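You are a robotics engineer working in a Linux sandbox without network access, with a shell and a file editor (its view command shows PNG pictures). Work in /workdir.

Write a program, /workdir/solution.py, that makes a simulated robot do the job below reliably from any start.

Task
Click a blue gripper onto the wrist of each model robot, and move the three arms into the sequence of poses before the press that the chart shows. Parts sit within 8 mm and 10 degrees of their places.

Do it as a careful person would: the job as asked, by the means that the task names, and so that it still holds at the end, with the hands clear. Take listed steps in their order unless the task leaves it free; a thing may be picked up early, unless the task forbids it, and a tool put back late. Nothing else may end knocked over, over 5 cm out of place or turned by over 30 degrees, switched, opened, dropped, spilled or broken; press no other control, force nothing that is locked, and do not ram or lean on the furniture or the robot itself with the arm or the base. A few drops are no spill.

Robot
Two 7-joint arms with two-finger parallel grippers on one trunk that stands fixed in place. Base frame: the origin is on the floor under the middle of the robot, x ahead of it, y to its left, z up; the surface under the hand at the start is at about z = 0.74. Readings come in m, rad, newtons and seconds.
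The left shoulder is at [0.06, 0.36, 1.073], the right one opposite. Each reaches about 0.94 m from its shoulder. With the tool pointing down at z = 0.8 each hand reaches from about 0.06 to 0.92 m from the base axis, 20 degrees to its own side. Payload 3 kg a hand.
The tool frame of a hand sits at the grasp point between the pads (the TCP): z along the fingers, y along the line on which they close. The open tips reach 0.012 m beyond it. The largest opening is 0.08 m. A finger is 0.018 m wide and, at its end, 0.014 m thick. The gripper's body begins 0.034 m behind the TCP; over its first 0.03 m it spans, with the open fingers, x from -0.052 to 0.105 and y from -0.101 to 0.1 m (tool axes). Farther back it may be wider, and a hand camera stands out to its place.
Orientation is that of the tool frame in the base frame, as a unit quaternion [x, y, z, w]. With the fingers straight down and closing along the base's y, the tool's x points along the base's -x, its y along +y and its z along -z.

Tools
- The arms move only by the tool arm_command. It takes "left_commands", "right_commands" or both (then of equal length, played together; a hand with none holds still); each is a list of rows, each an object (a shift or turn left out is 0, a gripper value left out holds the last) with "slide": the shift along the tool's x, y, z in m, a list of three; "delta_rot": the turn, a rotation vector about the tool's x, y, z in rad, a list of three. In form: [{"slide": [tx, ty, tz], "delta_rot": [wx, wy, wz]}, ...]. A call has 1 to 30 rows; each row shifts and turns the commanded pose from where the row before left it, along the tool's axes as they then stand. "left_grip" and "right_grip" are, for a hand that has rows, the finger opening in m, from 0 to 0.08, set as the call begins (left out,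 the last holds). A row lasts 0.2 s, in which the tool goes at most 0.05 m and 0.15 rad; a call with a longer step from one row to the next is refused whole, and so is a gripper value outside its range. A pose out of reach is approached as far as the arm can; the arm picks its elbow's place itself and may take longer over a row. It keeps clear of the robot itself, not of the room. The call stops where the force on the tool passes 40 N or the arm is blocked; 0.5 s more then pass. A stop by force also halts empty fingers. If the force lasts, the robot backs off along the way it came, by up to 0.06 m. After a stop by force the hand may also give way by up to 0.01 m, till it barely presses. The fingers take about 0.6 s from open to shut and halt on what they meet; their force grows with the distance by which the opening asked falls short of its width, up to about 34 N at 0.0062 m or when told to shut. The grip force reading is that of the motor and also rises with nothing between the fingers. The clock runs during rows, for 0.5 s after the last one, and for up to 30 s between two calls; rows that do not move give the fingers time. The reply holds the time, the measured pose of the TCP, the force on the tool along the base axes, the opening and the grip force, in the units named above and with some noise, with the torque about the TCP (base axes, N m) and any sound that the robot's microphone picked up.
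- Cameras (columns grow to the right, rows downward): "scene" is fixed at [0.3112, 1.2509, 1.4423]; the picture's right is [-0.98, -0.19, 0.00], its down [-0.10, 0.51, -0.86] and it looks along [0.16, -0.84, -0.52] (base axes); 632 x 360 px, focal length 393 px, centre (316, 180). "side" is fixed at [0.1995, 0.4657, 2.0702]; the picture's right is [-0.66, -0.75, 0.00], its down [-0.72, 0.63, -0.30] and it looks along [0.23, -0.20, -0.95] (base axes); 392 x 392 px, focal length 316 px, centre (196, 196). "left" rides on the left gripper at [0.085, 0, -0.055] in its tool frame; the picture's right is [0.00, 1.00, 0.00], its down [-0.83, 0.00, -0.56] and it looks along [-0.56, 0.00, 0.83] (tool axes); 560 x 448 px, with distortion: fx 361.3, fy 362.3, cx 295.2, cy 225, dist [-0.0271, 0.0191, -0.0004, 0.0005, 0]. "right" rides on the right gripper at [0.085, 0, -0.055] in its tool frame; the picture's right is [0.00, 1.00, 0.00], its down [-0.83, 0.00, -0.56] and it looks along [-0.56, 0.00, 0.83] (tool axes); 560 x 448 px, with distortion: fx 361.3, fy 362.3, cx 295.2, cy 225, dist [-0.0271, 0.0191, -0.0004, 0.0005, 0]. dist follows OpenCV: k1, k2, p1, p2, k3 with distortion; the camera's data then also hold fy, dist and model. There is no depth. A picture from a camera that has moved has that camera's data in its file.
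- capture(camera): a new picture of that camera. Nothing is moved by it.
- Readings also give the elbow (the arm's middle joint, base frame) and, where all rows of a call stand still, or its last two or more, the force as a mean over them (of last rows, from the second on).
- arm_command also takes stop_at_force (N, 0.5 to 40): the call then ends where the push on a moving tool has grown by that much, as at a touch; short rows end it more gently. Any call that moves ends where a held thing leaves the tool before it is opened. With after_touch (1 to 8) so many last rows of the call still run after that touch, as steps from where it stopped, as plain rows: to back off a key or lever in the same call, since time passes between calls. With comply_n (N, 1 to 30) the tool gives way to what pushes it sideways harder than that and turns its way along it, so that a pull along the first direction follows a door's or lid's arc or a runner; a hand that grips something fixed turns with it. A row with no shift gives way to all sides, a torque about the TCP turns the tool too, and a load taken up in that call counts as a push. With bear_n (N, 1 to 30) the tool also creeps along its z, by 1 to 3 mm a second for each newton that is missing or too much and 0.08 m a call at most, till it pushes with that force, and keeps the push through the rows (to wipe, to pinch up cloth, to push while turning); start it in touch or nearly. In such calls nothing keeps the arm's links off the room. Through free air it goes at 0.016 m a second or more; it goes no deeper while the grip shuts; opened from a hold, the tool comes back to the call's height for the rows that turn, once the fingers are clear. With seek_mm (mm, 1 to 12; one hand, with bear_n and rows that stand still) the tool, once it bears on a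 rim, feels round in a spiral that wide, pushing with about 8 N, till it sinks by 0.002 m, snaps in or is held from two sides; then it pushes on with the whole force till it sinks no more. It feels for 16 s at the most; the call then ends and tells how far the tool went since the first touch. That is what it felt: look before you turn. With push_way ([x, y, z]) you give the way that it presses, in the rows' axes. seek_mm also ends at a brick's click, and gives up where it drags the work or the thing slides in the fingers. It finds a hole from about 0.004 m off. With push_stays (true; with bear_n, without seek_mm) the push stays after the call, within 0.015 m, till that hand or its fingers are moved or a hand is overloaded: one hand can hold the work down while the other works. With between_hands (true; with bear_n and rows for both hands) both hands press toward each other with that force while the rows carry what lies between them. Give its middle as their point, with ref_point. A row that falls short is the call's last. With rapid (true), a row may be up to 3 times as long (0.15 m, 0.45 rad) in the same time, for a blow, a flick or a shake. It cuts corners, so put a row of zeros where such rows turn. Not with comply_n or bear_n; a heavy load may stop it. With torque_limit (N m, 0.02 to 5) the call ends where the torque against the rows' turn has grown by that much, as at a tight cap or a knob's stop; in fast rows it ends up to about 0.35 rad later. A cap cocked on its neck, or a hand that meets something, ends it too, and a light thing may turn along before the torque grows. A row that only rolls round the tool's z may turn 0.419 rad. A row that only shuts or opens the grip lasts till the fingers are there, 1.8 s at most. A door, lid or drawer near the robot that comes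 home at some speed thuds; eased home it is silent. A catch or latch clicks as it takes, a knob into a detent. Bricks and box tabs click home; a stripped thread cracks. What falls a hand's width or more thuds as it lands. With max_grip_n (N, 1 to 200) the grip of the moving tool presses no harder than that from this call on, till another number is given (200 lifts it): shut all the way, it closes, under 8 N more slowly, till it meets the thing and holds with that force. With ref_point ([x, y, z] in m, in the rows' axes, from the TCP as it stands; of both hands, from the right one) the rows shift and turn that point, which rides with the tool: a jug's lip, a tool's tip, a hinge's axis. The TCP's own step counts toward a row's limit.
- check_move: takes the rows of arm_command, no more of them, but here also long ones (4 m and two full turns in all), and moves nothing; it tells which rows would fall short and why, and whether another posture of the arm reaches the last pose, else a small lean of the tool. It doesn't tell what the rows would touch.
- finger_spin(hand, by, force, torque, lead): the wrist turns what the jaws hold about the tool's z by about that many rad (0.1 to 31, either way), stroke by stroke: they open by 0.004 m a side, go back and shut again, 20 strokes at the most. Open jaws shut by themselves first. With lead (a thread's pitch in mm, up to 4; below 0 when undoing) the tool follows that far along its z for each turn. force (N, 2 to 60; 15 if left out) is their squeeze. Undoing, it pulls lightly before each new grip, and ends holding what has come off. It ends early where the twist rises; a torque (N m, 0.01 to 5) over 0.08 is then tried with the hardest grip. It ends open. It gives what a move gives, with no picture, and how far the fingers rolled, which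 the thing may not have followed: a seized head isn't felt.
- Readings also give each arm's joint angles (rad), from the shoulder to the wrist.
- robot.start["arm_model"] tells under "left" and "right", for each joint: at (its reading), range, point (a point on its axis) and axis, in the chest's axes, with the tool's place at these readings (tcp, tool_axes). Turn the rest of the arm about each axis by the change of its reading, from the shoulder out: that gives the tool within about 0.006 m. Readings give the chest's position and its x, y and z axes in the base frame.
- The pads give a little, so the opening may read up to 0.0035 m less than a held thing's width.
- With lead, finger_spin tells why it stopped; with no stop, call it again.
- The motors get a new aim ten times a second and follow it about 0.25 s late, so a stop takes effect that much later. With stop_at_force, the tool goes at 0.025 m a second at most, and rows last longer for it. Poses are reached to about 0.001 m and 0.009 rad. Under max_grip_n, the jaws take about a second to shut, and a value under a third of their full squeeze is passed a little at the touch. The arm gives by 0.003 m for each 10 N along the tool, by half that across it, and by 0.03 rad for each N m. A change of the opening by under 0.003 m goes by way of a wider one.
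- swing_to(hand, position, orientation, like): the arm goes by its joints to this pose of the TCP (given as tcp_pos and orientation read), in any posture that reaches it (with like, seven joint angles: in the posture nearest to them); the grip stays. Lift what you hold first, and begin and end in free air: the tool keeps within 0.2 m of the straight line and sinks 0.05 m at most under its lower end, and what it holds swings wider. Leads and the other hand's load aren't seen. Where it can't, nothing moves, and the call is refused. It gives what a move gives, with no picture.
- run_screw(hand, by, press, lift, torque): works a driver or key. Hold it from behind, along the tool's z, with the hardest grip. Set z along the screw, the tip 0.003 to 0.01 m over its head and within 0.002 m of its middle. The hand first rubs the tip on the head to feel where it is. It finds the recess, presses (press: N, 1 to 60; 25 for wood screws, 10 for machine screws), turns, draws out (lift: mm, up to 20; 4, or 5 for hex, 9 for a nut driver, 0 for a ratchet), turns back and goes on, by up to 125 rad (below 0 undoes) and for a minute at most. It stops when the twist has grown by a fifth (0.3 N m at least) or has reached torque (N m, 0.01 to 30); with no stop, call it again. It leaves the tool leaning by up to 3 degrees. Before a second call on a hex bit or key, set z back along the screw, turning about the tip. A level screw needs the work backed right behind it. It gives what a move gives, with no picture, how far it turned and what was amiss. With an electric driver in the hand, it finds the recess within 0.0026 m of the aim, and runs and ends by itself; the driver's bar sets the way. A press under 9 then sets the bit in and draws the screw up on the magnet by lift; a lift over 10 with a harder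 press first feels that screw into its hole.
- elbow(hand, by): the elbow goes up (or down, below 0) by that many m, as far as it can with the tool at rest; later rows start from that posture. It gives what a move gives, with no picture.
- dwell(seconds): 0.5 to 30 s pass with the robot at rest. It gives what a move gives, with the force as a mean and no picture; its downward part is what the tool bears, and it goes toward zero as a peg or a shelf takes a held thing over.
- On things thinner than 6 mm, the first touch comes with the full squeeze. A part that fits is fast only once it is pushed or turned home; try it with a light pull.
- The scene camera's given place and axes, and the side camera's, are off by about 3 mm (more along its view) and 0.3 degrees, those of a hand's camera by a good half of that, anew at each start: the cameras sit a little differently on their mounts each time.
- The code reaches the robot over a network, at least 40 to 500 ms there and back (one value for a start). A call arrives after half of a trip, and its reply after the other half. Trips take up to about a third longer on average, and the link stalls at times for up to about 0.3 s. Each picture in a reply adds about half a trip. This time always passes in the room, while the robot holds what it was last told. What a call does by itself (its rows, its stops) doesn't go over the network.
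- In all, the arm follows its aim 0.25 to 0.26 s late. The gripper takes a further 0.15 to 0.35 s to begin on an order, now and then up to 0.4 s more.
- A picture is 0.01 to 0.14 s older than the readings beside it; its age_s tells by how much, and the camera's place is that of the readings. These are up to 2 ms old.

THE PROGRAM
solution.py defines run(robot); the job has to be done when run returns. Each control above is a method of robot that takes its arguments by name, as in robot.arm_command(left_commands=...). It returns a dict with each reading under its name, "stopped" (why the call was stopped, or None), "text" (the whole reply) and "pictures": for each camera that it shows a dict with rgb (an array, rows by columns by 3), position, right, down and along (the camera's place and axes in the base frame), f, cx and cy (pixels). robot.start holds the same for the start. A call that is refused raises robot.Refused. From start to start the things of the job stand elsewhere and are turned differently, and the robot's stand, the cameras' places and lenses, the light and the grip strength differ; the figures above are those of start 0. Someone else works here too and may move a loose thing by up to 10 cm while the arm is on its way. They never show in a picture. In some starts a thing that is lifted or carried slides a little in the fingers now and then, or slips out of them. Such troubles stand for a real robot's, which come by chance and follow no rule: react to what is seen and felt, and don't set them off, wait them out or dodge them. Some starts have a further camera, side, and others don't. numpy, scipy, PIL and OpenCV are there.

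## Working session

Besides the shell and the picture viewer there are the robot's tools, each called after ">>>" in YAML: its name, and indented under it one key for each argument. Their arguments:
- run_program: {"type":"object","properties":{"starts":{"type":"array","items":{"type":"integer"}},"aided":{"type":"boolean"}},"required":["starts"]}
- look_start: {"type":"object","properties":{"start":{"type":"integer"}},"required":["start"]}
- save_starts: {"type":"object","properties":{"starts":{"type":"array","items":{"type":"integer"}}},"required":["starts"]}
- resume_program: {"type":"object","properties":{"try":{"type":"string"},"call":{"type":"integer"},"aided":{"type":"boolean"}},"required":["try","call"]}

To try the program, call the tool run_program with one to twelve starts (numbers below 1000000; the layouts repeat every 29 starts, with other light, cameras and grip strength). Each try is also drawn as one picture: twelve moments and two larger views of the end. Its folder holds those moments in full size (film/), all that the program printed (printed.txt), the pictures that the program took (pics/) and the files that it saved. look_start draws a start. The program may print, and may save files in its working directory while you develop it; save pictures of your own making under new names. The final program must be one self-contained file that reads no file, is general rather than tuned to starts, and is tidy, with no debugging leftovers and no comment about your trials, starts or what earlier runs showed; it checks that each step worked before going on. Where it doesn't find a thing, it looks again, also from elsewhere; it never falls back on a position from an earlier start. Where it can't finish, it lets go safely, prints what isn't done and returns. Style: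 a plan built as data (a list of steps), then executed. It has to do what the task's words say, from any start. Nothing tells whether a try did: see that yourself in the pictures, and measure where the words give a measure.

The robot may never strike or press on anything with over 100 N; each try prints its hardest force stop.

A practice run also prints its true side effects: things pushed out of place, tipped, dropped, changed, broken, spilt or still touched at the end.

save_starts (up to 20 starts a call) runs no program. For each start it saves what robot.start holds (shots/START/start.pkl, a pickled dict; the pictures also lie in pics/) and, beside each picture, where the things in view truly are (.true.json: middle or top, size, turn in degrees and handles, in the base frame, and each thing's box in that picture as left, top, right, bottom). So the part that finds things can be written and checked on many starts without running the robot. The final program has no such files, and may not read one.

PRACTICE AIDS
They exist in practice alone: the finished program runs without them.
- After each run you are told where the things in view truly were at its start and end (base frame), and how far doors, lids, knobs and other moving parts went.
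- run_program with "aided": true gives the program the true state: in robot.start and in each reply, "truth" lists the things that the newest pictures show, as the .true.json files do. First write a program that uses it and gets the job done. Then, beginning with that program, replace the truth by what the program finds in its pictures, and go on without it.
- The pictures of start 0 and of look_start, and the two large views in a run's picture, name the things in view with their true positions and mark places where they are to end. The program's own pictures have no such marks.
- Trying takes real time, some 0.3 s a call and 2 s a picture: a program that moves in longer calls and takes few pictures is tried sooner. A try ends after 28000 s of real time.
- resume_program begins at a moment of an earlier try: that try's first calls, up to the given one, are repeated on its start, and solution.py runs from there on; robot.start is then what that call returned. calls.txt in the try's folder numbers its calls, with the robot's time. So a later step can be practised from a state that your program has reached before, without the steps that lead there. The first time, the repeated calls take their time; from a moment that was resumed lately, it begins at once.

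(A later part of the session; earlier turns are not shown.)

>>> run_program:
  starts: [1005,1009]
  aided: true

```text
start 1005: the program crashed; ended at 146 s after 63 calls; force stops 0; side effects: none; picture: runs/021_start1005/film.png
truly, at the start (base frame, m): blue model gripper middle [0.367, -0.234, 0.753], turned 95.0 degrees; blue model gripper middle [0.303, -0.124, 0.753], turned 137.0 degrees; blue model gripper middle [0.494, -0.229, 0.753], turned -68.0 degrees; right model robot wrist middle [0.47, -0.035, 0.932], turned to -90.0 degrees (shut -90.0, open 90.0); middle model robot wrist middle [0.47, 0.165, 0.932], turned to -90.0 degrees (shut -90.0, open 90.0); right model robot forearm middle [0.395, -0.035, 0.923], turned to 135.0 degrees (shut 45.0, open 135.0); middle model robot forearm middle [0.395, 0.165, 0.923], turned to 135.0 degrees (shut 45.0, open 135.0); right model robot upper arm middle [0.421, -0.035, 0.867], turned to -45.0 degrees (shut -45.0, open 45.0); middle model robot upper arm middle [0.421, 0.165, 0.867], turned to -45.0 degrees (shut -45.0, open 45.0); right model robot turret middle [0.447, -0.035, 0.8], turned to -0.0 degrees (shut -90.0, open 90.0); left model robot wrist middle [0.47, 0.365, 0.932], turned to -90.0 degrees (shut -90.0, open 90.0); middle model robot turret middle [0.447, 0.165, 0.8], turned to -0.0 degrees (shut -90.0, open 90.0); brown sample box lid flap middle [0.44, -0.442, 0.741], turned to 0.0 degrees (shut 90.0, open 0.0)
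truly, at the end (base frame, m): blue model gripper middle [0.367, -0.234, 0.753], turned 95.0 degrees; blue model gripper middle [0.428, -0.246, 0.756], turned -12.0 degrees; blue model gripper middle [0.494, -0.229, 0.753], turned -68.0 degrees; left model robot forearm middle [0.395, 0.365, 0.923], turned to 135.0 degrees (shut 45.0, open 135.0); left model robot wrist middle [0.47, 0.365, 0.932], turned to -90.0 degrees (shut -90.0, open 90.0); brown sample box lid flap middle [0.44, -0.442, 0.741], turned to 0.0 degrees (shut 90.0, open 0.0); right model robot wrist middle [0.47, -0.035, 0.932], turned to -90.0 degrees (shut -90.0, open 90.0); left model robot upper arm middle [0.421, 0.365, 0.867], turned to -45.0 degrees (shut -45.0, open 45.0); right model robot forearm middle [0.395, -0.035, 0.923], turned to 135.0 degrees (shut 45.0, open 135.0); brown sample box right lid wing middle [0.534, -0.539, 0.741], turned to 0.0 degrees (shut 90.0, open 0.0); brown sample box lid middle [0.44, -0.542, 0.741], turned to 0.0 degrees (shut 90.0, open 0.0); right model robot upper arm middle [0.421, -0.035, 0.867], turned to -45.0 degrees (shut -45.0, open 45.0); brown sample box left lid wing middle [0.346, -0.539, 0.741], turned to 0.0 degrees (shut 90.0, open 0.0)
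truly, parts that move: right model robot wrist turns from -90 (shut) to 90 (open) degrees: -90 at the start, -90 to -90 on the way, -90 at the end; middle model robot wrist turns from -90 (shut) to 90 (open) degrees: -90 at the start, -90 to -90 on the way, -90 at the end; right model robot forearm turns from 45 (shut) to 135 (open) degrees: 135 at the start, 135 to 135 on the way, 135 at the end; middle model robot forearm turns from 45 (shut) to 135 (open) degrees: 135 at the start, 135 to 135 on the way, 135 at the end; right model robot upper arm turns from -45 (shut) to 45 (open) degrees: -45 at the start, -45 to -45 on the way, -45 at the end; middle model robot upper arm turns from -45 (shut) to 45 (open) degrees: -45 at the start, -45 to -45 on the way, -45 at the end; right model robot turret turns from -90 (shut) to 90 (open) degrees: -0 at the start, -0 to -0 on the way, -0 at the end; left model robot wrist turns from -90 (shut) to 90 (open) degrees: -90 at the start, -90 to -90 on the way, -90 at the end
Traceback (most recent call last):
  File "solution.py", line 1367, in run
    _run(_Spy(robot)); _log("end cpu %.0f" % _time.process_time())
    ~~~~^^^^^^^^^^^^^
  File "solution.py", line 1289, in run
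    plan[0].action(job, *plan[0].arguments)
    ~~~~~~~~~~~~~~^^^^^^^^^^^^^^^^^^^^^^^^^
  File "solution.py", line 1376, in _overturn
    arm=job.pick(list(job.arms)); job.put_down(arm,[arm])
                                  ~~~~~~~~~~~~^^^^^^^^^^^
  File "solution.py", line 1345, in g
    try: r = f(s, *a)
             ~^^^^^^^
  File "solution.py", line 1148, in put_down
    held, things = self.in_hand(arm), Obstacles(self.solids()[1:])
                   ~~~~~~~~~~~~^^^^^
  File "solution.py", line 1345, in g
    try: r = f(s, *a)
             ~^^^^^^^
  File "solution.py", line 1112, in in_hand
    if arm.opening_now() < EMPTY:
       ^^^^^^^^^^^^^^^
AttributeError: 'NoneType' object has no attribute 'opening_now'

start 1009: the program ran to its end; ended at 864 s after 456 calls; force stops 0; side effects: none; picture: runs/021_start1009/film.png
truly, at the start (base frame, m): blue model gripper middle [0.399, -0.181, 0.753], turned 36.0 degrees; blue model gripper middle [0.596, -0.225, 0.753], turned -134.0 degrees; blue model gripper middle [0.465, -0.097, 0.753], turned -128.0 degrees; right model robot wrist middle [0.57, 0.015, 0.932], turned to -90.0 degrees (shut -90.0, open 90.0); middle model robot wrist middle [0.57, 0.215, 0.932], turned to -90.0 degrees (shut -90.0, open 90.0); right model robot forearm middle [0.495, 0.015, 0.923], turned to 135.0 degrees (shut 45.0, open 135.0); middle model robot forearm middle [0.495, 0.215, 0.923], turned to 135.0 degrees (shut 45.0, open 135.0); right model robot upper arm middle [0.521, 0.015, 0.867], turned to -45.0 degrees (shut -45.0, open 45.0); middle model robot upper arm middle [0.521, 0.215, 0.867], turned to -45.0 degrees (shut -45.0, open 45.0); right model robot turret middle [0.547, 0.015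, 0.8], turned to -0.0 degrees (shut -90.0, open 90.0); middle model robot turret middle [0.547, 0.215, 0.8], turned to -0.0 degrees (shut -90.0, open 90.0); left model robot wrist middle [0.57, 0.415, 0.932], turned to -90.0 degrees (shut -90.0, open 90.0); brown sample box lid flap middle [0.54, -0.393, 0.741], turned to 0.0 degrees (shut 90.0, open 0.0); left model robot forearm middle [0.495, 0.415, 0.923], turned to 135.0 degrees (shut 45.0, open 135.0); brown sample box lid middle [0.54, -0.492, 0.741], turned to 0.0 degrees (shut 90.0, open 0.0); brown sample box right lid wing middle [0.634, -0.489, 0.741], turned to 0.0 degrees (shut 90.0, open 0.0)
truly, at the end (base frame, m): blue model gripper middle [0.571, 0.415, 0.961], turned 36.0 degrees; blue model gripper middle [0.57, 0.215, 0.961], turned -179.0 degrees; blue model gripper middle [0.589, -0.205, 0.753], turned 75.0 degrees; left model robot forearm middle [0.495, 0.415, 0.923], turned to 135.0 degrees (shut 45.0, open 135.0); left model robot wrist middle [0.57, 0.415, 0.932], turned to -89.6 degrees (shut -90.0, open 90.0); left model robot upper arm middle [0.521, 0.415, 0.867], turned to -44.9 degrees (shut -45.0, open 45.0); brown sample box left lid wing middle [0.446, -0.489, 0.741], turned to 0.0 degrees (shut 90.0, open 0.0)
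truly, parts that move: right model robot wrist turns from -90 (shut) to 90 (open) degrees: -90 at the start, -90 to 0.2 on the way, 0.1 at the end; middle model robot wrist turns from -90 (shut) to 90 (open) degrees: -90 at the start, -90 to -90 on the way, -90 at the end; right model robot forearm turns from 45 (shut) to 135 (open) degrees: 135 at the start, 134.8 to 135 on the way, 135 at the end; middle model robot forearm turns from 45 (shut) to 135 (open) degrees: 135 at the start, 135 to 135 on the way, 135 at the end; right model robot upper arm turns from -45 (shut) to 45 (open) degrees: -45 at the start, -45 to -43.3 on the way, -44.7 at the end; middle model robot upper arm turns from -45 (shut) to 45 (open) degrees: -45 at the start, -45 to -45 on the way, -45 at the end; right model robot turret turns from -90 (shut) to 90 (open) degrees: -0 at the start, -19 to 11 on the way, 0 at the end; middle model robot turret turns from -90 (shut) to 90 (open) degrees: -0 at the start, -0.5 to -0 on the way, -0.4 at the end
Gripper for C: the gripper did not click home.
Gripper for C: the gripper did not click home.
Gripper for C: the gripper did not click home.
Gripper for C: the gripper did not click home.
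Gripper for C: the gripper did not click home.
Gripper for C: the gripper did not click home.
Gripper for C: the gripper did not click home.
Gripper for C: the gripper did not click home.
Gripper for C: the gripper did not click home.
Gripper for C: the gripper did not click home.
Gripper for C: the gripper did not click home.
Stopped: no loose gripper could be found, taken and clicked onto model C. Not done: click a blue gripper onto model C.
```

```bash
cd /workdir; ls; ls runs | tail -20; wc -l parts/*.py; cat runs/021_start1009/log.txt | head -150
```

```text
dev
main.py
parts
parts_v1
pics
runs
shots
solution.py
start0
v
015_start11
016_start1002
016_start1003
016_start1004
016_start1005
016_start1006
016_start1007
016_start1008
016_start1009
016_start1010
016_start1012
017_start1004
018_start1004
019_start0
019_start1
019_start1004
019_start11
020_start1004
021_start1005
021_start1009
  101 parts/10_head.py
  155 parts/20_vision.py
   90 parts/25_disc.py
  113 parts/27_find.py
  164 parts/30_space.py
  195 parts/40_arm.py
   49 parts/50_grasps.py
  392 parts/60_job.py
   41 parts/70_plan.py
 1300 total
[33 t53] cell [0.5498 0.2149 0.    ] yaw -0.17 loose [array([ 0.4639, -0.0965,  0.7565]), array([ 0.3982, -0.1803,  0.7565]), array([ 0.5941, -0.2244,  0.7565])] [('left', array([ 0.2, -1.8,  3.2, -3. , -1.2,  4.6])), ('right', array([-1. , -1.2,  2.8, -2.6, -2. ,  3.4]))]
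[38 t65] see pic 9 tilt 1 head 0 est-true [-1.2  0.3 -0. ] tilt 0
[41 t71] see pic 10 tilt 0 head 0 est-true [-0.8  0.6 -0.2] tilt 0
[49 t84]    right 1 rows [ 0.4639 -0.0965  0.7567] F [ 0.6 -0.7  0.6] o 0.039  
[51 t88] picked right
[53 t89] in hand pic 11 right [3.7 0.  0. ] tilt -31.9 est-true [ 0.3 -2.5 -1.6] tilt 1
[61 t108]    right 10 rows [ 0.5911 -0.1452  0.7588] F [-0.7 -0.2 -0.1] o 0.0391 stopped in row 9 (right hand): the force on the tool changed by as much as was asked; the commanded pose now l 
[63 t113] put down right lean 53
[69 t122] see pic 13 tilt 57 head 13 est-true [-1.   0.5  0.1] tilt 59
[72 t128] see pic 14 tilt 57 head 13 est-true [-0.9  0.5  0.1] tilt 59
[79 t140]    right 1 rows [ 0.583  -0.1437  0.7576] F [-0.3 -0.7 -0.3] o 0.0388  
[80 t142] picked right
[82 t143] in hand pic 15 right [0.5 0.  0.4] tilt -74.9 est-true [ 0.  -0.4 -1.7] tilt 60
[88 t162] put down right lean 70
[88 t162] OVERTURNED
[90 t170] swing right like off 0.19 []
[99 t186] see pic 17 tilt 180 head 0 est-true [ 0.5 -0.6  0.7] tilt 180
[102 t190] see pic 18 tilt 179 head 0 est-true [ 0.6 -0.1  0.6] tilt 180
[105 t197] see pic 19 tilt 180 head 0 est-true [ 0.8 -0.3  0.5] tilt 180
[113 t210]    left 1 rows [ 0.6174 -0.1528  0.7572] F [ 0.2  0.1 -0.2] o 0.0385  
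[114 t212] picked left
[116 t213] in hand pic 20 left [ 3.8 -0.   6.3] tilt 147.9 est-true [0.  0.5 0.3] tilt 179
[116 t213] CANNOT click A left
[118 t214] in hand pic 21 left [ 3.9 -0.   6.2] tilt 147.9 est-true [-0.1  0.5  0.3] tilt 179
[120 t220] REFUSED swing_to it found no way there; nothing moved
[121 t220] REFUSED swing_to it found no way there; nothing moved
[122 t220] REFUSED swing_to it found no way there; nothing moved
[123 t220] REFUSED swing_to it found no way there; nothing moved
[124 t220] REFUSED swing_to it found no way there; nothing moved
[125 t220] REFUSED swing_to it found no way there; nothing moved
[126 t220] REFUSED swing_to it found no way there; nothing moved
[127 t220] REFUSED swing_to it found no way there; nothing moved
[128 t220] REFUSED swing_to it found no way there; nothing moved
[129 t220] REFUSED swing_to it found no way there; nothing moved
[130 t220] REFUSED swing_to it found no way there; nothing moved
[131 t220] REFUSED swing_to it found no way there; nothing moved
[132 t220] REFUSED swing_to it found no way there; nothing moved
[133 t220] REFUSED swing_to it found no way there; nothing moved
[134 t231] swing left like off 0.11 []
[138 t239]    left 10 rows [ 0.4036 -0.0496  0.7652] F [-0.9  0.2  0.1] o 0.0385 stopped in row 10 (left hand): the force on the tool changed by as much as was asked; the commanded pose now l 
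[140 t243] put down left lean 62
[156 t274] see pic 24 tilt 1 head 0 est-true [ 0.1 -1.   0. ] tilt 0
[159 t280] see pic 25 tilt 1 head 0 est-true [-0.3 -1.   0. ] tilt 0
[167 t293]    left 1 rows [ 0.398  -0.1821  0.7565] F [-0.5  0.2 -0.6] o 0.039  
[169 t297] picked left
[171 t298] held fit NONE pic 26
[171 t298] in hand pic 26 left [0. 0. 0.] tilt 0.8 est-true [-1.1  0.1 -0.4] tilt 0
[177 t310] in hand pic 27 left [-0.8 -0.  -0.1] tilt 0.2 est-true [ 0.3 -0.1  0.5] tilt 1
[181 t317]    left 10 rows [0.5696 0.4151 0.9647] F [-0.1  0.5 -0.6] o 0.039 stopped in row 10 (left hand): the force on the tool changed by as much as was asked; the commanded pose now l ['heard: snap']
[183 t321] clicked A left
[191 t335] measure A pic 29 [  0.2 -45.  134.9 -89.6] [0.0, -44.9, 135.0, -89.6]
[195 t345] see pic 30 tilt 1 head 0 est-true [-0.2 -0.6  0. ] tilt 0
[198 t350] see pic 31 tilt 1 head 0 est-true [-0.1 -0.3  0. ] tilt 0
[204 t362]    left 1 rows [ 0.5959 -0.225   0.7561] F [ 0.  -0.8  0. ] o 0.0383  
[205 t363] picked left
[207 t364] in hand pic 32 left [-0.2 -0.  -0.3] tilt -0.1 est-true [0.1 0.3 0.6] tilt 0
[212 t374] in hand pic 33 left [ 0.3 -0.  -0.7] tilt -0.3 est-true [ 0.6  0.4 -0.1] tilt 0
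[216 t381]    left 10 rows [0.5703 0.2151 0.9645] F [0.8 1.1 0.5] o 0.0383 stopped in row 10 (left hand): the force on the tool changed by as much as was asked; the commanded pose now l ['heard: snap']
[218 t386] clicked B left
[230 t409] measure B pic 35 [ -0.5 -44.9 134.8 -90.5] [-0.4, -45.0, 135.0, -90.0]
[233 t415] see pic 36 tilt 57 head 26 est-true [ 0.7 -0.1  0.1] tilt 59
[236 t421] see pic 37 tilt 57 head 26 est-true [0.6 0.  0.2] tilt 59
[243 t433]    left 1 rows [ 0.4077 -0.0568  0.7579] F [-0.5 -0.1 -0.4] o 0.0386  
[244 t435] picked left
[246 t436] in hand pic 38 left [-0.5 -0.  -0.7] tilt 81.5 est-true [-0.2 -0.6  0.4] tilt 60
[246 t436] CANNOT click C left
[248 t438] in hand pic 39 left [-0.5 -0.  -0.7] tilt 81.5 est-true [-0.2 -0.6  0.4] tilt 60
[254 t449]    left 10 rows [ 0.5898 -0.205   0.7582] F [-0.2 -0.1  0.8] o 0.0386 stopped in row 10 (left hand): the force on the tool changed by as much as was asked; the commanded pose now l 
[256 t453] put down left lean 27
[266 t470] see pic 41 tilt 57 head 30 est-true [-1.2  0.   0.1] tilt 59
[269 t477] see pic 42 tilt 59 head 30 est-true [-1.6 -0.1  0.2] tilt 59
[271 t484]    right 1 rows [ 0.5888 -0.2041  0.7578] F [0.5 0.4 0. ] o 0.0386  
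[272 t485] picked right
[274 t486] in hand pic 43 right [ 4.3 -0.  -1.9] tilt -32.4 est-true [-4.1 -2.6  4.6] tilt 60
[279 t495] held fit NONE pic 44
[279 t495] in hand pic 44 right [ 4.3 -0.  -1.9] tilt -32.4 est-true [-5.4 -2.8 -3.1] tilt 8
[281 t499]    right 10 rows [0.5734 0.0178 0.9723] F [ 0.4 -0.5 -0.4] o 0.0386 stopped in row 7 (right hand): the force on the tool changed by as much as was asked; the commanded pose now l 
[283 t511] SEEK stopped in row 3 (right hand): it sank and bears again, or is held from two sides; the commanded pose is now the measured one ["right joints allow a turn about the tool's z of: [2.793, -4.712]", 'the right tool went since the first touch: [-0.0021, -0.0041, -0.0088]', 'heard: click', 'stopped in row 3 (right hand): it sank and bears again, or is held from two sides; the commanded pose is now the measured one']
[283 t511]    right 3 rows [0.5715 0.0137 0.9633] F [-1.6 -1.2  2.3] o 0.0382 stopped in row 3 (right hand): it sank and bears again, or is held from two sides; the commanded pose is now t ['the right tool went since the first touch: [-0.0021, -0.0041, -0.0088]', 'heard: click']
[283 t511] TROUBLE in click_on the gripper did not click home
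[287 t515] held fit NONE pic 45
[287 t515] in hand pic 45 right [ 4.3 -0.  -1.9] tilt -32.4 est-true [-5.5 -2.7 -3. ] tilt 6
[293 t521] held fit NONE pic 46
[293 t521] in hand pic 46 right [ 4.3 -0.  -1.9] tilt -32.4 est-true [-5.2 -3.2 -3.1] tilt 6
[297 t528]    right 10 rows [0.5727 0.0171 0.9718] F [-0.2  0.   0.4] o 0.0382 stopped in row 7 (right hand): the force on the tool changed by as much as was asked; the commanded pose now l 
[299 t539] SEEK stopped in row 3 (right hand): it sank and bears again, or is held from two sides; the commanded pose is now the measured one ["right joints allow a turn about the tool's z of: [2.793, -4.712]", 'the right tool went since the first touch: [0.005, -0.003, -0.0073]', 'stopped in row 3 (right hand): it sank and bears again, or is held from two sides; the commanded pose is now the measured one']
[299 t539]    right 3 rows [0.5782 0.014  0.9643] F [-1.1 -1.1  1.2] o 0.0382 stopped in row 3 (right hand): it sank and bears again, or is held from two sides; the commanded pose is now t ['the right tool went since the first touch: [0.005, -0.003, -0.0073]']
[299 t539] TROUBLE in click_on the gripper did not click home
[303 t543] held fit NONE pic 47
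[303 t543] in hand pic 47 right [ 4.3 -0.  -1.9] tilt -32.4 est-true [-5.5 -3.3 -3.6] tilt 6
[308 t547] held fit NONE pic 48
[308 t547] in hand pic 48 right [ 4.3 -0.  -1.9] tilt -32.4 est-true [-5.6 -2.7 -2.8] tilt 6
[312 t554]    right 10 rows [0.5738 0.0162 0.9698] F [ 0.8 -0.2  0.5] o 0.0382 stopped in row 8 (right hand): the force on the tool changed by as much as was asked; the commanded pose now l 
[314 t563] SEEK stopped in row 3 (right hand): it sank and bears again, or is held from two sides; the commanded pose is now the measured one ["right joints allow a turn about the tool's z of: [2.793, -4.712]", 'the right tool went since the first touch: [0.0073, -0.0011, -0.017]', 'heard: click, click', 'stopped in row 3 (right hand): it sank and bears again, or is held from two sides; the commanded pose is now the measured one']
[314 t563]    right 3 rows [0.5816 0.0153 0.9523] F [ 0.  -0.3  2.2] o 0.0382 stopped in row 3 (right hand): it sank and bears again, or is held from two sides; the commanded pose is now t ['the right tool went since the first touch: [0.0073, -0.0011, -0.017]', 'heard: click, click']
[314 t563] TROUBLE in click_on the gripper did not click home
[318 t568] held fit NONE pic 49
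[318 t568] in hand pic 49 right [ 4.3 -0.  -1.9] tilt -32.4 est-true [-5.2 -3.1 -3.2] tilt 8
[325 t574] held fit NONE pic 50
[325 t574] in hand pic 50 right [ 4.3 -0.  -1.9] tilt -32.4 est-true [-5.2 -2.9 -3.4] tilt 6
[331 t601] SEEK None ["right joints allow a turn about the tool's z of: [2.793, -4.712]", 'the right tool went since the first touch: [0.0002, -0.0037, -0.0003]', 'heard: click']
[331 t601]    right 3 rows [0.574  0.0136 0.9525] F [0.7 6.  8.1] o 0.0382  ['the right tool went since the first touch: [0.0002, -0.0037, -0.0003]', 'heard: click']
[331 t601] TROUBLE in click_on the gripper did not click home
[332 t602]    right 1 rows [0.5738 0.0133 0.9525] F [1.7 5.4 8.3] o 0.0382  
[333 t604]    right 8 rows [0.5743 0.0105 0.9769] F [ 0.5 -0.2 -0.1] o 0.0382  ['heard: click']
[335 t605] held fit NONE pic 51
[335 t605] in hand pic 51 right [ 4.3 -0.  -1.9] tilt -32.4 est-true [-4.8 -2.5 -3.4] tilt 6
[339 t608] in hand pic 52 right [-11.   0.   6.] tilt -27.0 est-true [ 9.5  5.8 -1.9] tilt 6
[343 t612] in hand pic 53 right [-1.6  0.   0.4] tilt -29.0 est-true [-0.2  0.6 -1.9] tilt 1
[348 t616] in hand pic 54 right [-1.2  0.   0.1] tilt -28.9 est-true [ 0.4 -0.3 -1.8] tilt 3
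[354 t638] SEEK None ["right joints allow a turn about the tool's z of: [2.618, -4.712]", 'the right tool went since the first touch: [-0.0041, 0.0082, -0.0005]']
[354 t638]    right 3 rows [0.5643 0.0213 0.9523] F [ 1.7 -4.4  8. ] o 0.0382  ['the right tool went since the first touch: [-0.0041, 0.0082, -0.0005]']
[354 t638] TROUBLE in click_on the gripper did not click home
[355 t639]    right 1 rows [0.5642 0.0213 0.9523] F [ 2.1 -2.5  7.7] o 0.0382  
[358 t642] in hand pic 55 right [-1.5  0.   0.2] tilt -28.6 est-true [ 0.4  0.4 -2. ] tilt 3
[364 t648] in hand pic 56 right [-1.2  0.  -0. ] tilt -28.7 est-true [-0.4 -0.1 -2.1] tilt 3
[370 t674] SEEK None ["right joints allow a turn about the tool's z of: [2.618, -4.712]", 'the right tool went since the first touch: [-0.003, 0.0043, -0.0009]', 'heard: click, click']
[370 t674]    right 3 rows [0.566  0.0192 0.952 ] F [-0.3 -1.2  7.7] o 0.0382  ['the right tool went since the first touch: [-0.003, 0.0043, -0.0009]', 'heard: click, click']
[370 t674] TROUBLE in click_on the gripper did not click home
[371 t675]    right 1 rows [0.566  0.0193 0.952 ] F [-0.9 -1.3  8. ] o 0.0382  
[374 t679] in hand pic 57 right [-2.2 -0.   0.5] tilt -27.7 est-true [ 1.5  0.4 -1.2] tilt 3
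[379 t683] in hand pic 58 right [-1.3  0.  -0. ] tilt -28.1 est-true [-0.6  0.2 -2.1] tilt 2
[385 t709] SEEK None ["right joints allow a turn about the tool's z of: [2.793, -4.538]", 'the right tool went since the first touch: [-0.0016, 0.0028, -0.0005]', 'heard: click, click, click']
[385 t709]    right 3 rows [0.5671 0.0181 0.9523] F [ 0.1 -0.3  6.6] o 0.0382  ['the right tool went since the first touch: [-0.0016, 0.0028, -0.0005]', 'heard: click, click, click']
[385 t709] TROUBLE in click_on the gripper did not click home
[386 t710]    right 1 rows [0.5671 0.018  0.9523] F [-0.5  0.   7.4] o 0.0382  
[389 t713] in hand pic 59 right [-1.5  0.   0. ] tilt -27.8 est-true [ 0.5 -0.3 -1.8] tilt 2
[396 t720] in hand pic 60 right [-1.5  0.   0.2] tilt -28.0 est-true [ 0.3 -0.4 -2.1] tilt 2
[400 t735] SEEK None ["right joints allow a turn about the tool's z of: [2.618, -4.538]", 'the right tool went since the first touch: [0.0, 0.0104, -0.0007]']
[400 t735]    right 3 rows [0.5687 0.0247 0.9521] F [-3.1 -2.8  5.3] o 0.0382  ['the right tool went since the first touch: [0.0, 0.0104, -0.0007]']
[400 t735] TROUBLE in click_on the gripper did not click home
[401 t736]    right 1 rows [0.569  0.0247 0.952 ] F [-2.7 -3.6  6.8] o 0.0382  
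[402 t738]    right 8 rows [0.5704 0.0252 0.9791] F [ 0.7 -0.2 -0.2] o 0.0382  ['heard: click']
[404 t739] in hand pic 61 right [-1.8 -0.   0.1] tilt -27.5 est-true [-0.1 -0.1 -1.9] tilt 3
[411 t746] in hand pic 62 right [-1.2  0.  -0.1] tilt -27.9 est-true [-0.5 -0.1 -1.8] tilt 2
[415 t770] SEEK None ["right joints allow a turn about the tool's z of: [2.793, -4.538]", 'the right tool went since the first touch: [0.0042, -0.0048, -0.0007]', 'heard: click, click']
[415 t770]    right 3 rows [0.5733 0.0098 0.9522] F [-1.9  2.7  8.7] o 0.0382  ['the right tool went since the first touch: [0.0042, -0.0048, -0.0007]', 'heard: click, click']
[415 t770] TROUBLE in click_on the gripper did not click home
[416 t771]    right 1 rows [0.5733 0.0096 0.9522] F [-1.5  2.4  8.4] o 0.0382  
[419 t774] in hand pic 63 right [-1.6  0.   0.1] tilt -28.0 est-true [ 0.5 -0.4 -2.2] tilt 2
[423 t777] in hand pic 64 right [-1.5  0.   0.1] tilt -27.8 est-true [ 0.5 -0.2 -1.6] tilt 3
[428 t802] SEEK None ["right joints allow a turn about the tool's z of: [2.793, -4.538]", 'the right tool went since the first touch: [0.0021, 0.0033, -0.0005]']
[428 t802]    right 3 rows [0.5707 0.0168 0.9519] F [-2.4  1.7  7.2] o 0.0382  ['the right tool went since the first touch: [0.0021, 0.0033, -0.0005]']
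[428 t802] TROUBLE in click_on the gripper did not click home
[429 t803]    right 1 rows [0.5708 0.0167 0.9519] F [-2.7  1.8  6.8] o 0.0382  
[430 t806]    right 8 rows [0.5708 0.0148 0.9778] F [ 0.5 -0.1 -0.6] o 0.0382  ['heard: click']
[432 t806] in hand pic 65 right [-1.6  0.   0. ] tilt -27.4 est-true [ 0.  -0.4 -2.1] tilt 3
[436 t810] in hand pic 66 right [-1.2  0.  -0.1] tilt -27.7 est-true [ 0.2 -0.1 -2.2] tilt 2
[442 t836] SEEK None ["right joints allow a turn about the tool's z of: [2.618, -4.712]", 'the right tool went since the first touch: [-0.0016, 0.0043, -0.001]']
[442 t836]    right 3 rows [0.5664 0.0194 0.9519] F [-0.5 -1.6  7.9] o 0.0382  ['the right tool went since the first touch: [-0.0016, 0.0043, -0.001]']
```

```bash
cd /workdir; cat parts/60_job.py parts/70_plan.py
```

```text
# ---------------------------------------------------------------------------------------------
# The steps
# ---------------------------------------------------------------------------------------------

OVERVIEWS = ((("left", (0.42, 0.36, 1.25)), ("right", (0.42, -0.15, 1.25))),
             (("left", (0.50, 0.55, 1.25)), ("right", (0.50, 0.05, 1.25))),
             (("left", (0.32, 0.20, 1.30)), ("right", (0.32, -0.30, 1.30))))
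DIAL_VIEWS = {"left": ((0.3, -70), (0.1, 0), (0.1, 70), (0.2, -100), (0.25, 0), (-0.05, 100)),
              "right": ((-0.3, 0), (-0.3, 80), (-0.25, 160), (-0.1, -70), (-0.2, 40), (-0.35, 110))}
BENCH_VIEWS = (((0.05, -0.33), 90), ((0.05, -0.25), 0), ((0.15, -0.3), 140), ((-0.1, -0.1), 0), ((0.05, -0.55), -90),
               ((0.05, -0.1), 90), ((0.05, 0.1), -90), ((-0.1, 0.2), 0), ((0.05, 0.35), -90))
SPOTS = list(itertools.product((0.04, -0.02, -0.08, -0.14), (-0.42, -0.36, -0.33, -0.26, -0.2)))  # to put one down
YAWS = range(-165, 181, 15)
PICKS = {  # the tool's yaws and lean by how the gripper rests, in ranks. The last only get it out of a tight place.
    0: ([(YAWS, 0)], [(YAWS, 22.5), (YAWS, -22.5)], [(YAWS, 35), (YAWS, 45)], []),
    SIDE_TILT: ([([0], 35), ([180], -22.5), ([0], 45)], [([0, 180], 0), ([0, 180], 22.5), ([0], -22.5)],
                [(YAWS, 0)], [(YAWS, 22.5), (YAWS, -22.5)]),
    180: ([(YAWS, -30)], [(YAWS, 45)], [(YAWS, 0)], [(YAWS, 22.5), (YAWS, -22.5)]),
}
RELEASE_TILTS = (0, SIDE_TILT, 85, 180)  # let go at 85 degrees, a gripper rolls onto its side
PICK_OPENING = 0.06
EMPTY = 0.01  # fingers that shut further hold nothing
LIGHT_GRIP, FIRM_GRIP = 6, 25
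HOVER = 0.03
CENTRED = Disc(np.zeros(3), -UP)  # in the tool's frame

Option = namedtuple("Option", "arm work detail")


def leaning(yaw, lean):
    """The axes of a tool that points down and leans so that its camera rises."""
    return turn("z", yaw) @ DOWN @ turn("y", lean)


def downward_options(arms, poses, solids, height):
    """Ways to come straight down into one of the poses, given with a detail each; the clearest first."""
    bench, others = Obstacles(solids[:1]), Obstacles(solids[1:])
    hand, ranked = np.vstack([PALM, fingers(PICK_OPENING)]), []
    for pose, detail in poses:
        work = [pose.shifted(lift * UP) for lift in np.linspace(height, 0, 4)]
        gap = min(others.gaps(placed(hand, pose)).min() for pose in work)
        if min(gap, bench.gaps(placed(hand, pose)).min()) > WORK_GAP:
            ranked.append((min(gap, 0.012), work, detail))
    return [Option(arm, work, detail) for arm in arms for _, work, detail in
            sorted(ranked, key=lambda entry: 2e-5 * distance_between(arm.pose, entry[1][0])[1] - entry[0])]


class Job:
    def __init__(self, robot):
        readings = dict(robot.start)
        self.arms = [Arm(robot, hand, readings) for hand in ("left", "right")]  # the one at work comes first
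        self.cell = None
        self.poses = dict.fromkeys(CHART, FOLDED)
        self.fitted = set()
        self.loose = []

    # Getting about

    def arm(self, hand):
        return next(arm for arm in self.arms if arm.hand == hand)

    def solids(self, without=None):
        if self.cell is None:
            return [box(cell_frame(0, 0, 0), (0.2, -2, 0), (2, 2, 1.08))]
        return ([box(self.cell, *corners) for corners in FIXED_BOXES]
                + [cylinder(*disc, DISC_RADIUS, -DISC_HEIGHT, CUP_HEIGHT) for disc in self.loose if disc is not without]
                + [solid for name, joints in self.poses.items() if name is not without
                   for solid in model_solids(self.cell, name, joints, name in self.fitted)])

    def go(self, options):
        """Brings a hand to where the first feasible option begins, with the other hand out of the way."""
        obstacles = Obstacles(self.solids())
        for option in options:
            route = option.arm.route(option.work, obstacles)
            if route is not None:
                self.arms.sort(key=lambda arm: arm is not option.arm)
                self.park(self.arms[1])
                if option.arm.travel(route, option.work):
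                    return option
        return None

    def park(self, arm):
        if distance_between(arm.pose, PARKING[arm.hand])[0] > 0.02:
            route = arm.route([PARKING[arm.hand]], Obstacles(self.solids()))
            if route is None or not arm.travel(route, []):
                raise Trouble(f"the {arm.hand} hand has no clear way back")

    def view_from(self, options):
        option = self.go(options)
        return [option.arm.look()] if option else []

    def view_of(self, target, yaw, distance):
        return self.view_from(Option(arm, [arm.viewing(target, yaw, distance, lean)], None)
                              for arm in list(self.arms) for lean in (0, -15))

    # Finding things

    def find_models(self):
        views = []
        for stations in OVERVIEWS:
            for hand, point in stations:
                views += self.view_from([Option(self.arm(hand), [Pose(np.array(point), turn("y", 15) @ DOWN)], None)])
            place = search_cell(views)
            if place is not None:
                break
        else:
            raise Trouble("no row of three folded model robots is in sight")
        self.cell = cell_frame(*place)
        for batch in (slice(0, 3), slice(3, 6)):
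            for hand in ("right", "left"):
                for y, yaw in DIAL_VIEWS[hand][batch]:
                    pose = Pose(self.cell.at([0, y, 1.11]), self.cell.axes @ turn("z", yaw) @ DOWN)
                    views += self.view_from([Option(self.arm(hand), [pose], None)])
            self.cell, sightings = fit_cell(views, place, self.poses, {arm.hand: arm.mount for arm in self.arms})
            if (all(any(s.name == name and s.joint == 2 for s in sightings) for name in CHART)
                    and all(sum(s.view.hand == arm.hand for s in sightings) >= 5 for arm in self.arms)):
                for view in reversed(views):
                    self.note_loose(view)
                return
        raise Trouble("too few of the models' dials are where those of folded models would be")

    def floor_at(self, point):
        x, y, _ = self.cell.local(point)
        tops = [high[2] for low, high in FIXED_BOXES[:4] if low[0] < x < high[0] and low[1] < y < high[1]]
        return max(tops, default=TABLE_Z)

    def discs_in(self, view):
        """The loose grippers that the view shows on the free part of the bench."""
        fixed = Obstacles([box(self.cell, *corners) for corners in FIXED_BOXES])
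        found = (resting_disc(blob, self.floor_at(view.on_level(blob.middle, PLATE_Z))) for blob in blue_blobs(view))
        return [disc for disc in found if disc and 0 < fixed.gaps(np.append(disc.centre, 0.01)[None])[0] < 0.01]

    def note_loose(self, view):
        for disc in self.discs_in(view):
            if all(np.linalg.norm(disc.centre - known.centre) > 0.03 for known in self.loose):
                self.loose.append(disc)

    def find_loose(self):
        for (x, y), yaw in BENCH_VIEWS:
            if len(self.loose) >= len(CHART) - len(self.fitted):
                return
            for view in self.view_of(self.cell.at([x, y, TABLE_Z]), yaw, 0.53):
                self.note_loose(view)

    def measure(self, name):
        """Reads the model's joints from both sides, and from further places till they are clear."""
        guess, views = self.poses[name], []
        middle = np.mean([frame.point for frame in links(self.cell, name, guess)], axis=0)
        for yaw in (90, -90, 55, -55, 125, -125):
            views += self.view_of(np.append(middle[:2], 0.92), guess[0] + yaw, 0.3)
            if len(views) < 2:
                continue
            joints = fit_arm(views, self.cell, name, guess)
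            if joints is None:
                fits = (fit_arm(views, self.cell, name, pose) for pose in likely_poses(views, self.cell, name))
                joints = next((fit for fit in fits if fit is not None), None)
            if joints is not None:
                wrist = fit_wrist(views, self.cell, name, joints)
                if wrist is not None:
                    self.poses[name] = np.append(joints, wrist)
                    return
        raise Trouble(f"model {name} and a gripper on its wrist can't be made out")

    # Fitting the grippers

    def taking(self, disc, yaw, lean):
        """The tool's pose that takes a resting gripper by its rim, with the fingertips clear of the bench."""
        pose = Pose(disc.centre, leaning(disc.heading + yaw, lean))
        tips = placed(FINGER, pose)
        return pose.shifted(max(self.floor_at(disc.centre) + 0.0035 - (tips[:, 2] - tips[:, 3]).min(), 0) * UP)

    def pick_options(self, arms, disc, yaws, lean):
        poses = [(self.taking(disc, yaw, lean), (disc, yaw, lean)) for yaw in yaws]
        return downward_options(arms, poses, self.solids(disc), 0.08)

    def place_options(self, arms, held, centre, tilt=0):
        """Ways to bring the held gripper, given in the tool's frame, down to a place at this tilt."""
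        turned = [leaning(yaw, lean_of(held.axis) - tilt) for yaw in YAWS]
        return downward_options(arms, [(Pose(centre - axes @ held.centre, axes), None) for axes in turned],
                                self.solids(), HOVER)

    def in_reach(self, options):
        obstacles = Obstacles(self.solids())
        return any(option.arm.descent(option.work, obstacles) for option in options)

    def seat(self, name):
        return links(self.cell, name, self.poses[name])[3].point

    def look_again(self, arm, disc):
        seen = resting_near(arm.look(), disc.centre, self.floor_at(disc.centre))
        if seen is None:
            raise Trouble("the gripper is no longer where it was seen")
        self.loose = [seen if other is disc else other for other in self.loose]
        return seen

    def approach(self, arms):
        """Brings one of these arms over a loose gripper, with a grasp that suits how it lies; or returns None."""
        for _ in range(4):
            discs = sorted(self.loose, key=lambda disc: -disc.centre[1])
            option = self.go(option for rank in range(4) for disc in discs for yaws, lean in PICKS[disc.rest][rank]
                             for option in self.pick_options(arms, disc, yaws, lean))
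            if option is None:
                return None
            disc, yaw, lean = option.detail
            seen = self.look_again(option.arm, disc)
            if seen.rest == disc.rest and seen.axis @ disc.axis > 0.97 and np.linalg.norm(seen.centre - disc.centre) < 0.008:
                return option._replace(detail=(seen, yaw, lean))
        raise Trouble("it is unclear how the gripper lies")

    def pick(self, arms):
        """Lifts a loose gripper with one of these arms, and returns that arm, or None if they reach none."""
        option = self.approach(arms)
        if option is None:
            return None
        arm, (disc, yaw, lean) = option.arm, option.detail
        arm.grip(PICK_OPENING)
        arm.feel_to(self.taking(disc, yaw, lean).shifted(HOVER * UP))
        seen = self.look_again(arm, disc)
        if seen.axis @ disc.axis < 0.97:
            raise Trouble("the gripper has rolled")
        grasp = self.taking(seen, yaw, lean)
        arm.settle(grasp.shifted(HOVER * UP))
        arm.feel_to(grasp)
        arm.settle(grasp)
        if arm.grip(0, LIGHT_GRIP) < EMPTY:
            raise Trouble("the fingers missed the gripper")
        self.loose = [other for other in self.loose if other is not seen]
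        arm.held = Disc(grasp.local(seen.centre), seen.axis @ grasp.axes)
        arm.move(between(arm.pose, grasp.shifted(HOVER * UP), 0.01, 0.05))
        self.leave_edge(arm)
        return arm

    def leave_edge(self, arm):
        """Carries the gripper low toward the middle of the bench, where there is room for that."""
        inward, obstacles = -0.03 - self.cell.local(arm.pose.point)[0], Obstacles(self.solids())
        for shift in (inward, inward / 2) if inward > 0.02 else ():
            way = between(arm.pose, arm.pose.shifted(shift * self.cell.axes[:, 0]), 0.02, 0.1)
            if (arm.is_clear(arm.pose, way, obstacles) and arm.gaps(way[-1], obstacles).min() > FREE_GAP - 0.003
                    and arm.trace(arm.read("joint angles"), way, obstacles, JOINT_ROOM) is not None):
                arm.move(way)
                return

    def in_hand(self, arm):
        """How the gripper sits in the fingers: as it is seen, or else as it was."""
        if arm.opening_now() < EMPTY:
            raise Trouble("the gripper has left the fingers")
        view = arm.look()
        arm.held = held_disc(view, arm.pose_in(view), arm.held) or arm.held
        return arm.held

    def hover_over(self, arm, centre):
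        """Brings the held gripper level over a place. Returns the tool's pose that would put it there, or
        None if the arm can't do that with the hold that it has."""
        for _ in range(5):
            held = self.in_hand(arm)
            by_rim = abs(held.axis[1]) < 0.1 and abs(arm.read("opening") - HANDLES["gripper"].width) < 0.003
            if not by_rim or abs(lean_of(held.axis)) > 60:
                return None
            miss = centre - arm.pose.at(held.centre)
            if np.linalg.norm(miss + HOVER * UP) < 0.0015 and abs(lean_of(arm.pose.axes[2]) - lean_of(held.axis)) < 3:
                return arm.pose.shifted(miss)
            option = self.go(self.place_options([arm], held, centre))
            if option is None:
                return None
            arm.settle(option.work[0])
        return None

    def lower(self, arm, goal):
        """Lowers the held gripper to just beyond the goal, or till it touches."""
        arm.settle(goal.shifted(0.015 * UP))
        poses = between(arm.pose, goal.shifted(-0.0025 * UP), 0.002, 0.05)
        return arm.command(rows_through(arm.pose, poses) + [{}], stop_at_force=4)

    def release(self, arm):
        arm.grip(PICK_OPENING)
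        arm.held = None
        arm.feel_to(arm.pose.shifted(APPROACH * UP))

    def put_down(self, arm, takers):
        """Leaves the held gripper as upright as the hold allows on a free spot that one of these arms reaches."""
        held, things = self.in_hand(arm), Obstacles(self.solids()[1:])
        spots = [Disc(self.cell.at([x, y, TABLE_Z + DISC_HEIGHT]), UP) for x, y in SPOTS]
        spots = [spot for spot in spots if things.gaps(np.append(spot.centre, 0.045)[None])[0] > 0
                 and self.in_reach(self.pick_options(takers, spot, YAWS, 0))]
        tilts = np.copysign(RELEASE_TILTS, lean_of(held.axis))
        option = self.go(option for tilt in tilts if -50 < lean_of(held.axis) - tilt < 72
                         for lift in (0, 0.007, 0.014, 0.028) for spot in spots for option in self.place_options(
                             [arm], held, spot.centre + (rest_height(tilt) + lift - DISC_HEIGHT) * UP, tilt))
        if option is None:
            raise Trouble("there is no free spot on the bench")
        self.lower(arm, option.work[-1])
        self.release(arm)

    def click_on(self, arm, name):
        """Presses the held gripper onto the model's pin. Returns False if this hold won't do for that."""
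        goal = self.hover_over(arm, self.seat(name))
        if goal is None:
            return False
        heard = self.lower(arm, goal)["text"]
        if "snap" not in heard:
            heard = arm.command([{}], max_grip_n=FIRM_GRIP)["text"]
            heard += arm.command([{}] * 3, bear_n=14, seek_mm=4, push_way=(-UP @ arm.pose.axes).tolist())["text"]
        if "snap" not in heard:
            raise Trouble("the gripper did not click home")
        self.fitted.add(name)
        self.release(arm)
        return True

    def fetch(self, takers):
        """An arm with a gripper in its hand, if possible one of these, or None if no gripper can be had."""
        for _ in range(3):
            self.find_loose()
            arm = self.pick(takers) or self.pick([arm for arm in self.arms if arm not in takers])
            if arm:
                return arm
            self.loose = []
        return None

    def fit_gripper(self, name):
        takers = [arm for arm in self.arms if self.in_reach(self.place_options([arm], CENTRED, self.seat(name)))]
        for _ in range(12):
            try:
                arm = next((arm for arm in self.arms if arm.held), None) or self.fetch(takers)
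                if arm is None or self.click_on(arm, name):
                    break
                self.put_down(arm, takers)
            except Trouble as trouble:
                print(f"Gripper for {name}: {trouble}.")
                self.recover()
        if name not in self.fitted:
            raise Trouble(f"no loose gripper could be found, taken and clicked onto model {name}")
        self.measure(name)

    def recover(self):
        arm = self.arms[0]
        if arm.held is None or arm.opening_now() < EMPTY:
            arm.held, self.loose = None, []
            arm.grip(PICK_OPENING)
        arm.feel_to(arm.pose.shifted(HOVER * UP))

    # Posing the models

    def stroke(self, name, part, goal):
        """Takes the model toward the goal in one grasp: all the way if a grasp allows it, else a part."""
        start = np.array(self.poses[name], float)
        handles = list(HANDLES.values())[list(HANDLES).index(part):][:2]
        for handle, share in itertools.product(handles, (1, 1 / 2, 1 / 3)):
            end = start + share * (goal - start)
            strokes = stroke_options(self.cell, name, handle, start, end, self.solids(name))
            option = self.go(Option(arm, [poses[0].backed(APPROACH)] + poses + [poses[-1].backed(APPROACH)], poses)
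                             for arm in list(self.arms) for poses, _ in strokes)
            if option is not None:
                break
        else:
            raise Trouble(f"no clear grasp moves model {name} on")
        arm, poses = option.arm, option.detail
        arm.grip(handle.width + FINGER_PLAY)
        arm.settle(option.work[0])
        try:
            arm.feel_to(poses[0])
            arm.settle(poses[0])
            if abs(arm.grip(0) - handle.width) > 0.004:
                raise Trouble("the fingers missed their hold")
            self.poses[name] = end
            arm.move(poses[1:], stop_at_force=25)
        except Trouble as trouble:
            print(f"Moving {name}: {trouble}.")
        arm.grip(handle.width + FINGER_PLAY)
        arm.feel_to(arm.pose.backed(APPROACH))

    def move_model(self, name, part, goal):
        for _ in range(6):
            self.stroke(name, part, goal)
            self.measure(name)
            off = np.abs(self.poses[name] - goal) > POSE_TOLERANCE
            if not off.any():
                self.poses[name] = goal
                return
            part = "gripper" if off[3] else "wrist" if off[2] else "elbow"
        raise Trouble(f"model {name} stays at {np.round(self.poses[name])}")

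    def check_model(self, name):
        self.measure(name)
        if np.any(np.abs(self.poses[name] - CHART[name]) > POSE_TOLERANCE):
            raise Trouble(f"model {name} stands at {np.round(self.poses[name])}")

    def clear_hands(self):
        for arm in self.arms:
            if arm.held:
                self.put_down(arm, [arm])
            self.park(arm)


# ---------------------------------------------------------------------------------------------
# The plan
# ---------------------------------------------------------------------------------------------

Step = namedtuple("Step", "title action arguments")

STROKES = {  # what the hand holds, and the pose to which it takes the model
    "A": (("elbow", (90, -45, 135, -90)), ("gripper", (90, -45, 135, -45)), ("gripper", (90, -45, 135, 0)),
          ("elbow", (90, 0, 135, 0)), ("elbow", CHART["A"])),
    "B": (("gripper", (0, -45, 90, 0)), ("gripper", (0, -45, 45, 90)), ("wrist", (0, -45, 90, 90)),
          ("elbow", CHART["B"])),
    "C": (("elbow", (-90, -45, 135, -90)), ("gripper", CHART["C"])),
}


def build_plan():
    plan = [Step("find the model robots", Job.find_models, ())]
    plan += [Step(f"click a blue gripper onto model {name}", Job.fit_gripper, (name,)) for name in CHART]
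    plan += [Step(f"move model {name} by its {handle} to {goal}", Job.move_model, (name, handle, goal))
             for name in CHART for handle, goal in STROKES[name]]
    plan += [Step(f"check model {name} against the chart", Job.check_model, (name,)) for name in CHART]
    return plan


def run(robot):
    job, plan = Job(robot), build_plan()
    while plan:
        try:
            plan[0].action(job, *plan[0].arguments)
        except (Trouble, robot.Refused) as trouble:
            print(f"Stopped: {trouble}. Not done: " + "; ".join(step.title for step in plan) + ".")
            break
        plan.pop(0)
    try:
        job.clear_hands()
    except (Trouble, robot.Refused) as trouble:
        print(f"Not done: move the hands clear ({trouble}).")
        return
    if not plan:
        print("All three models carry a blue gripper and stand as the chart shows.")
```

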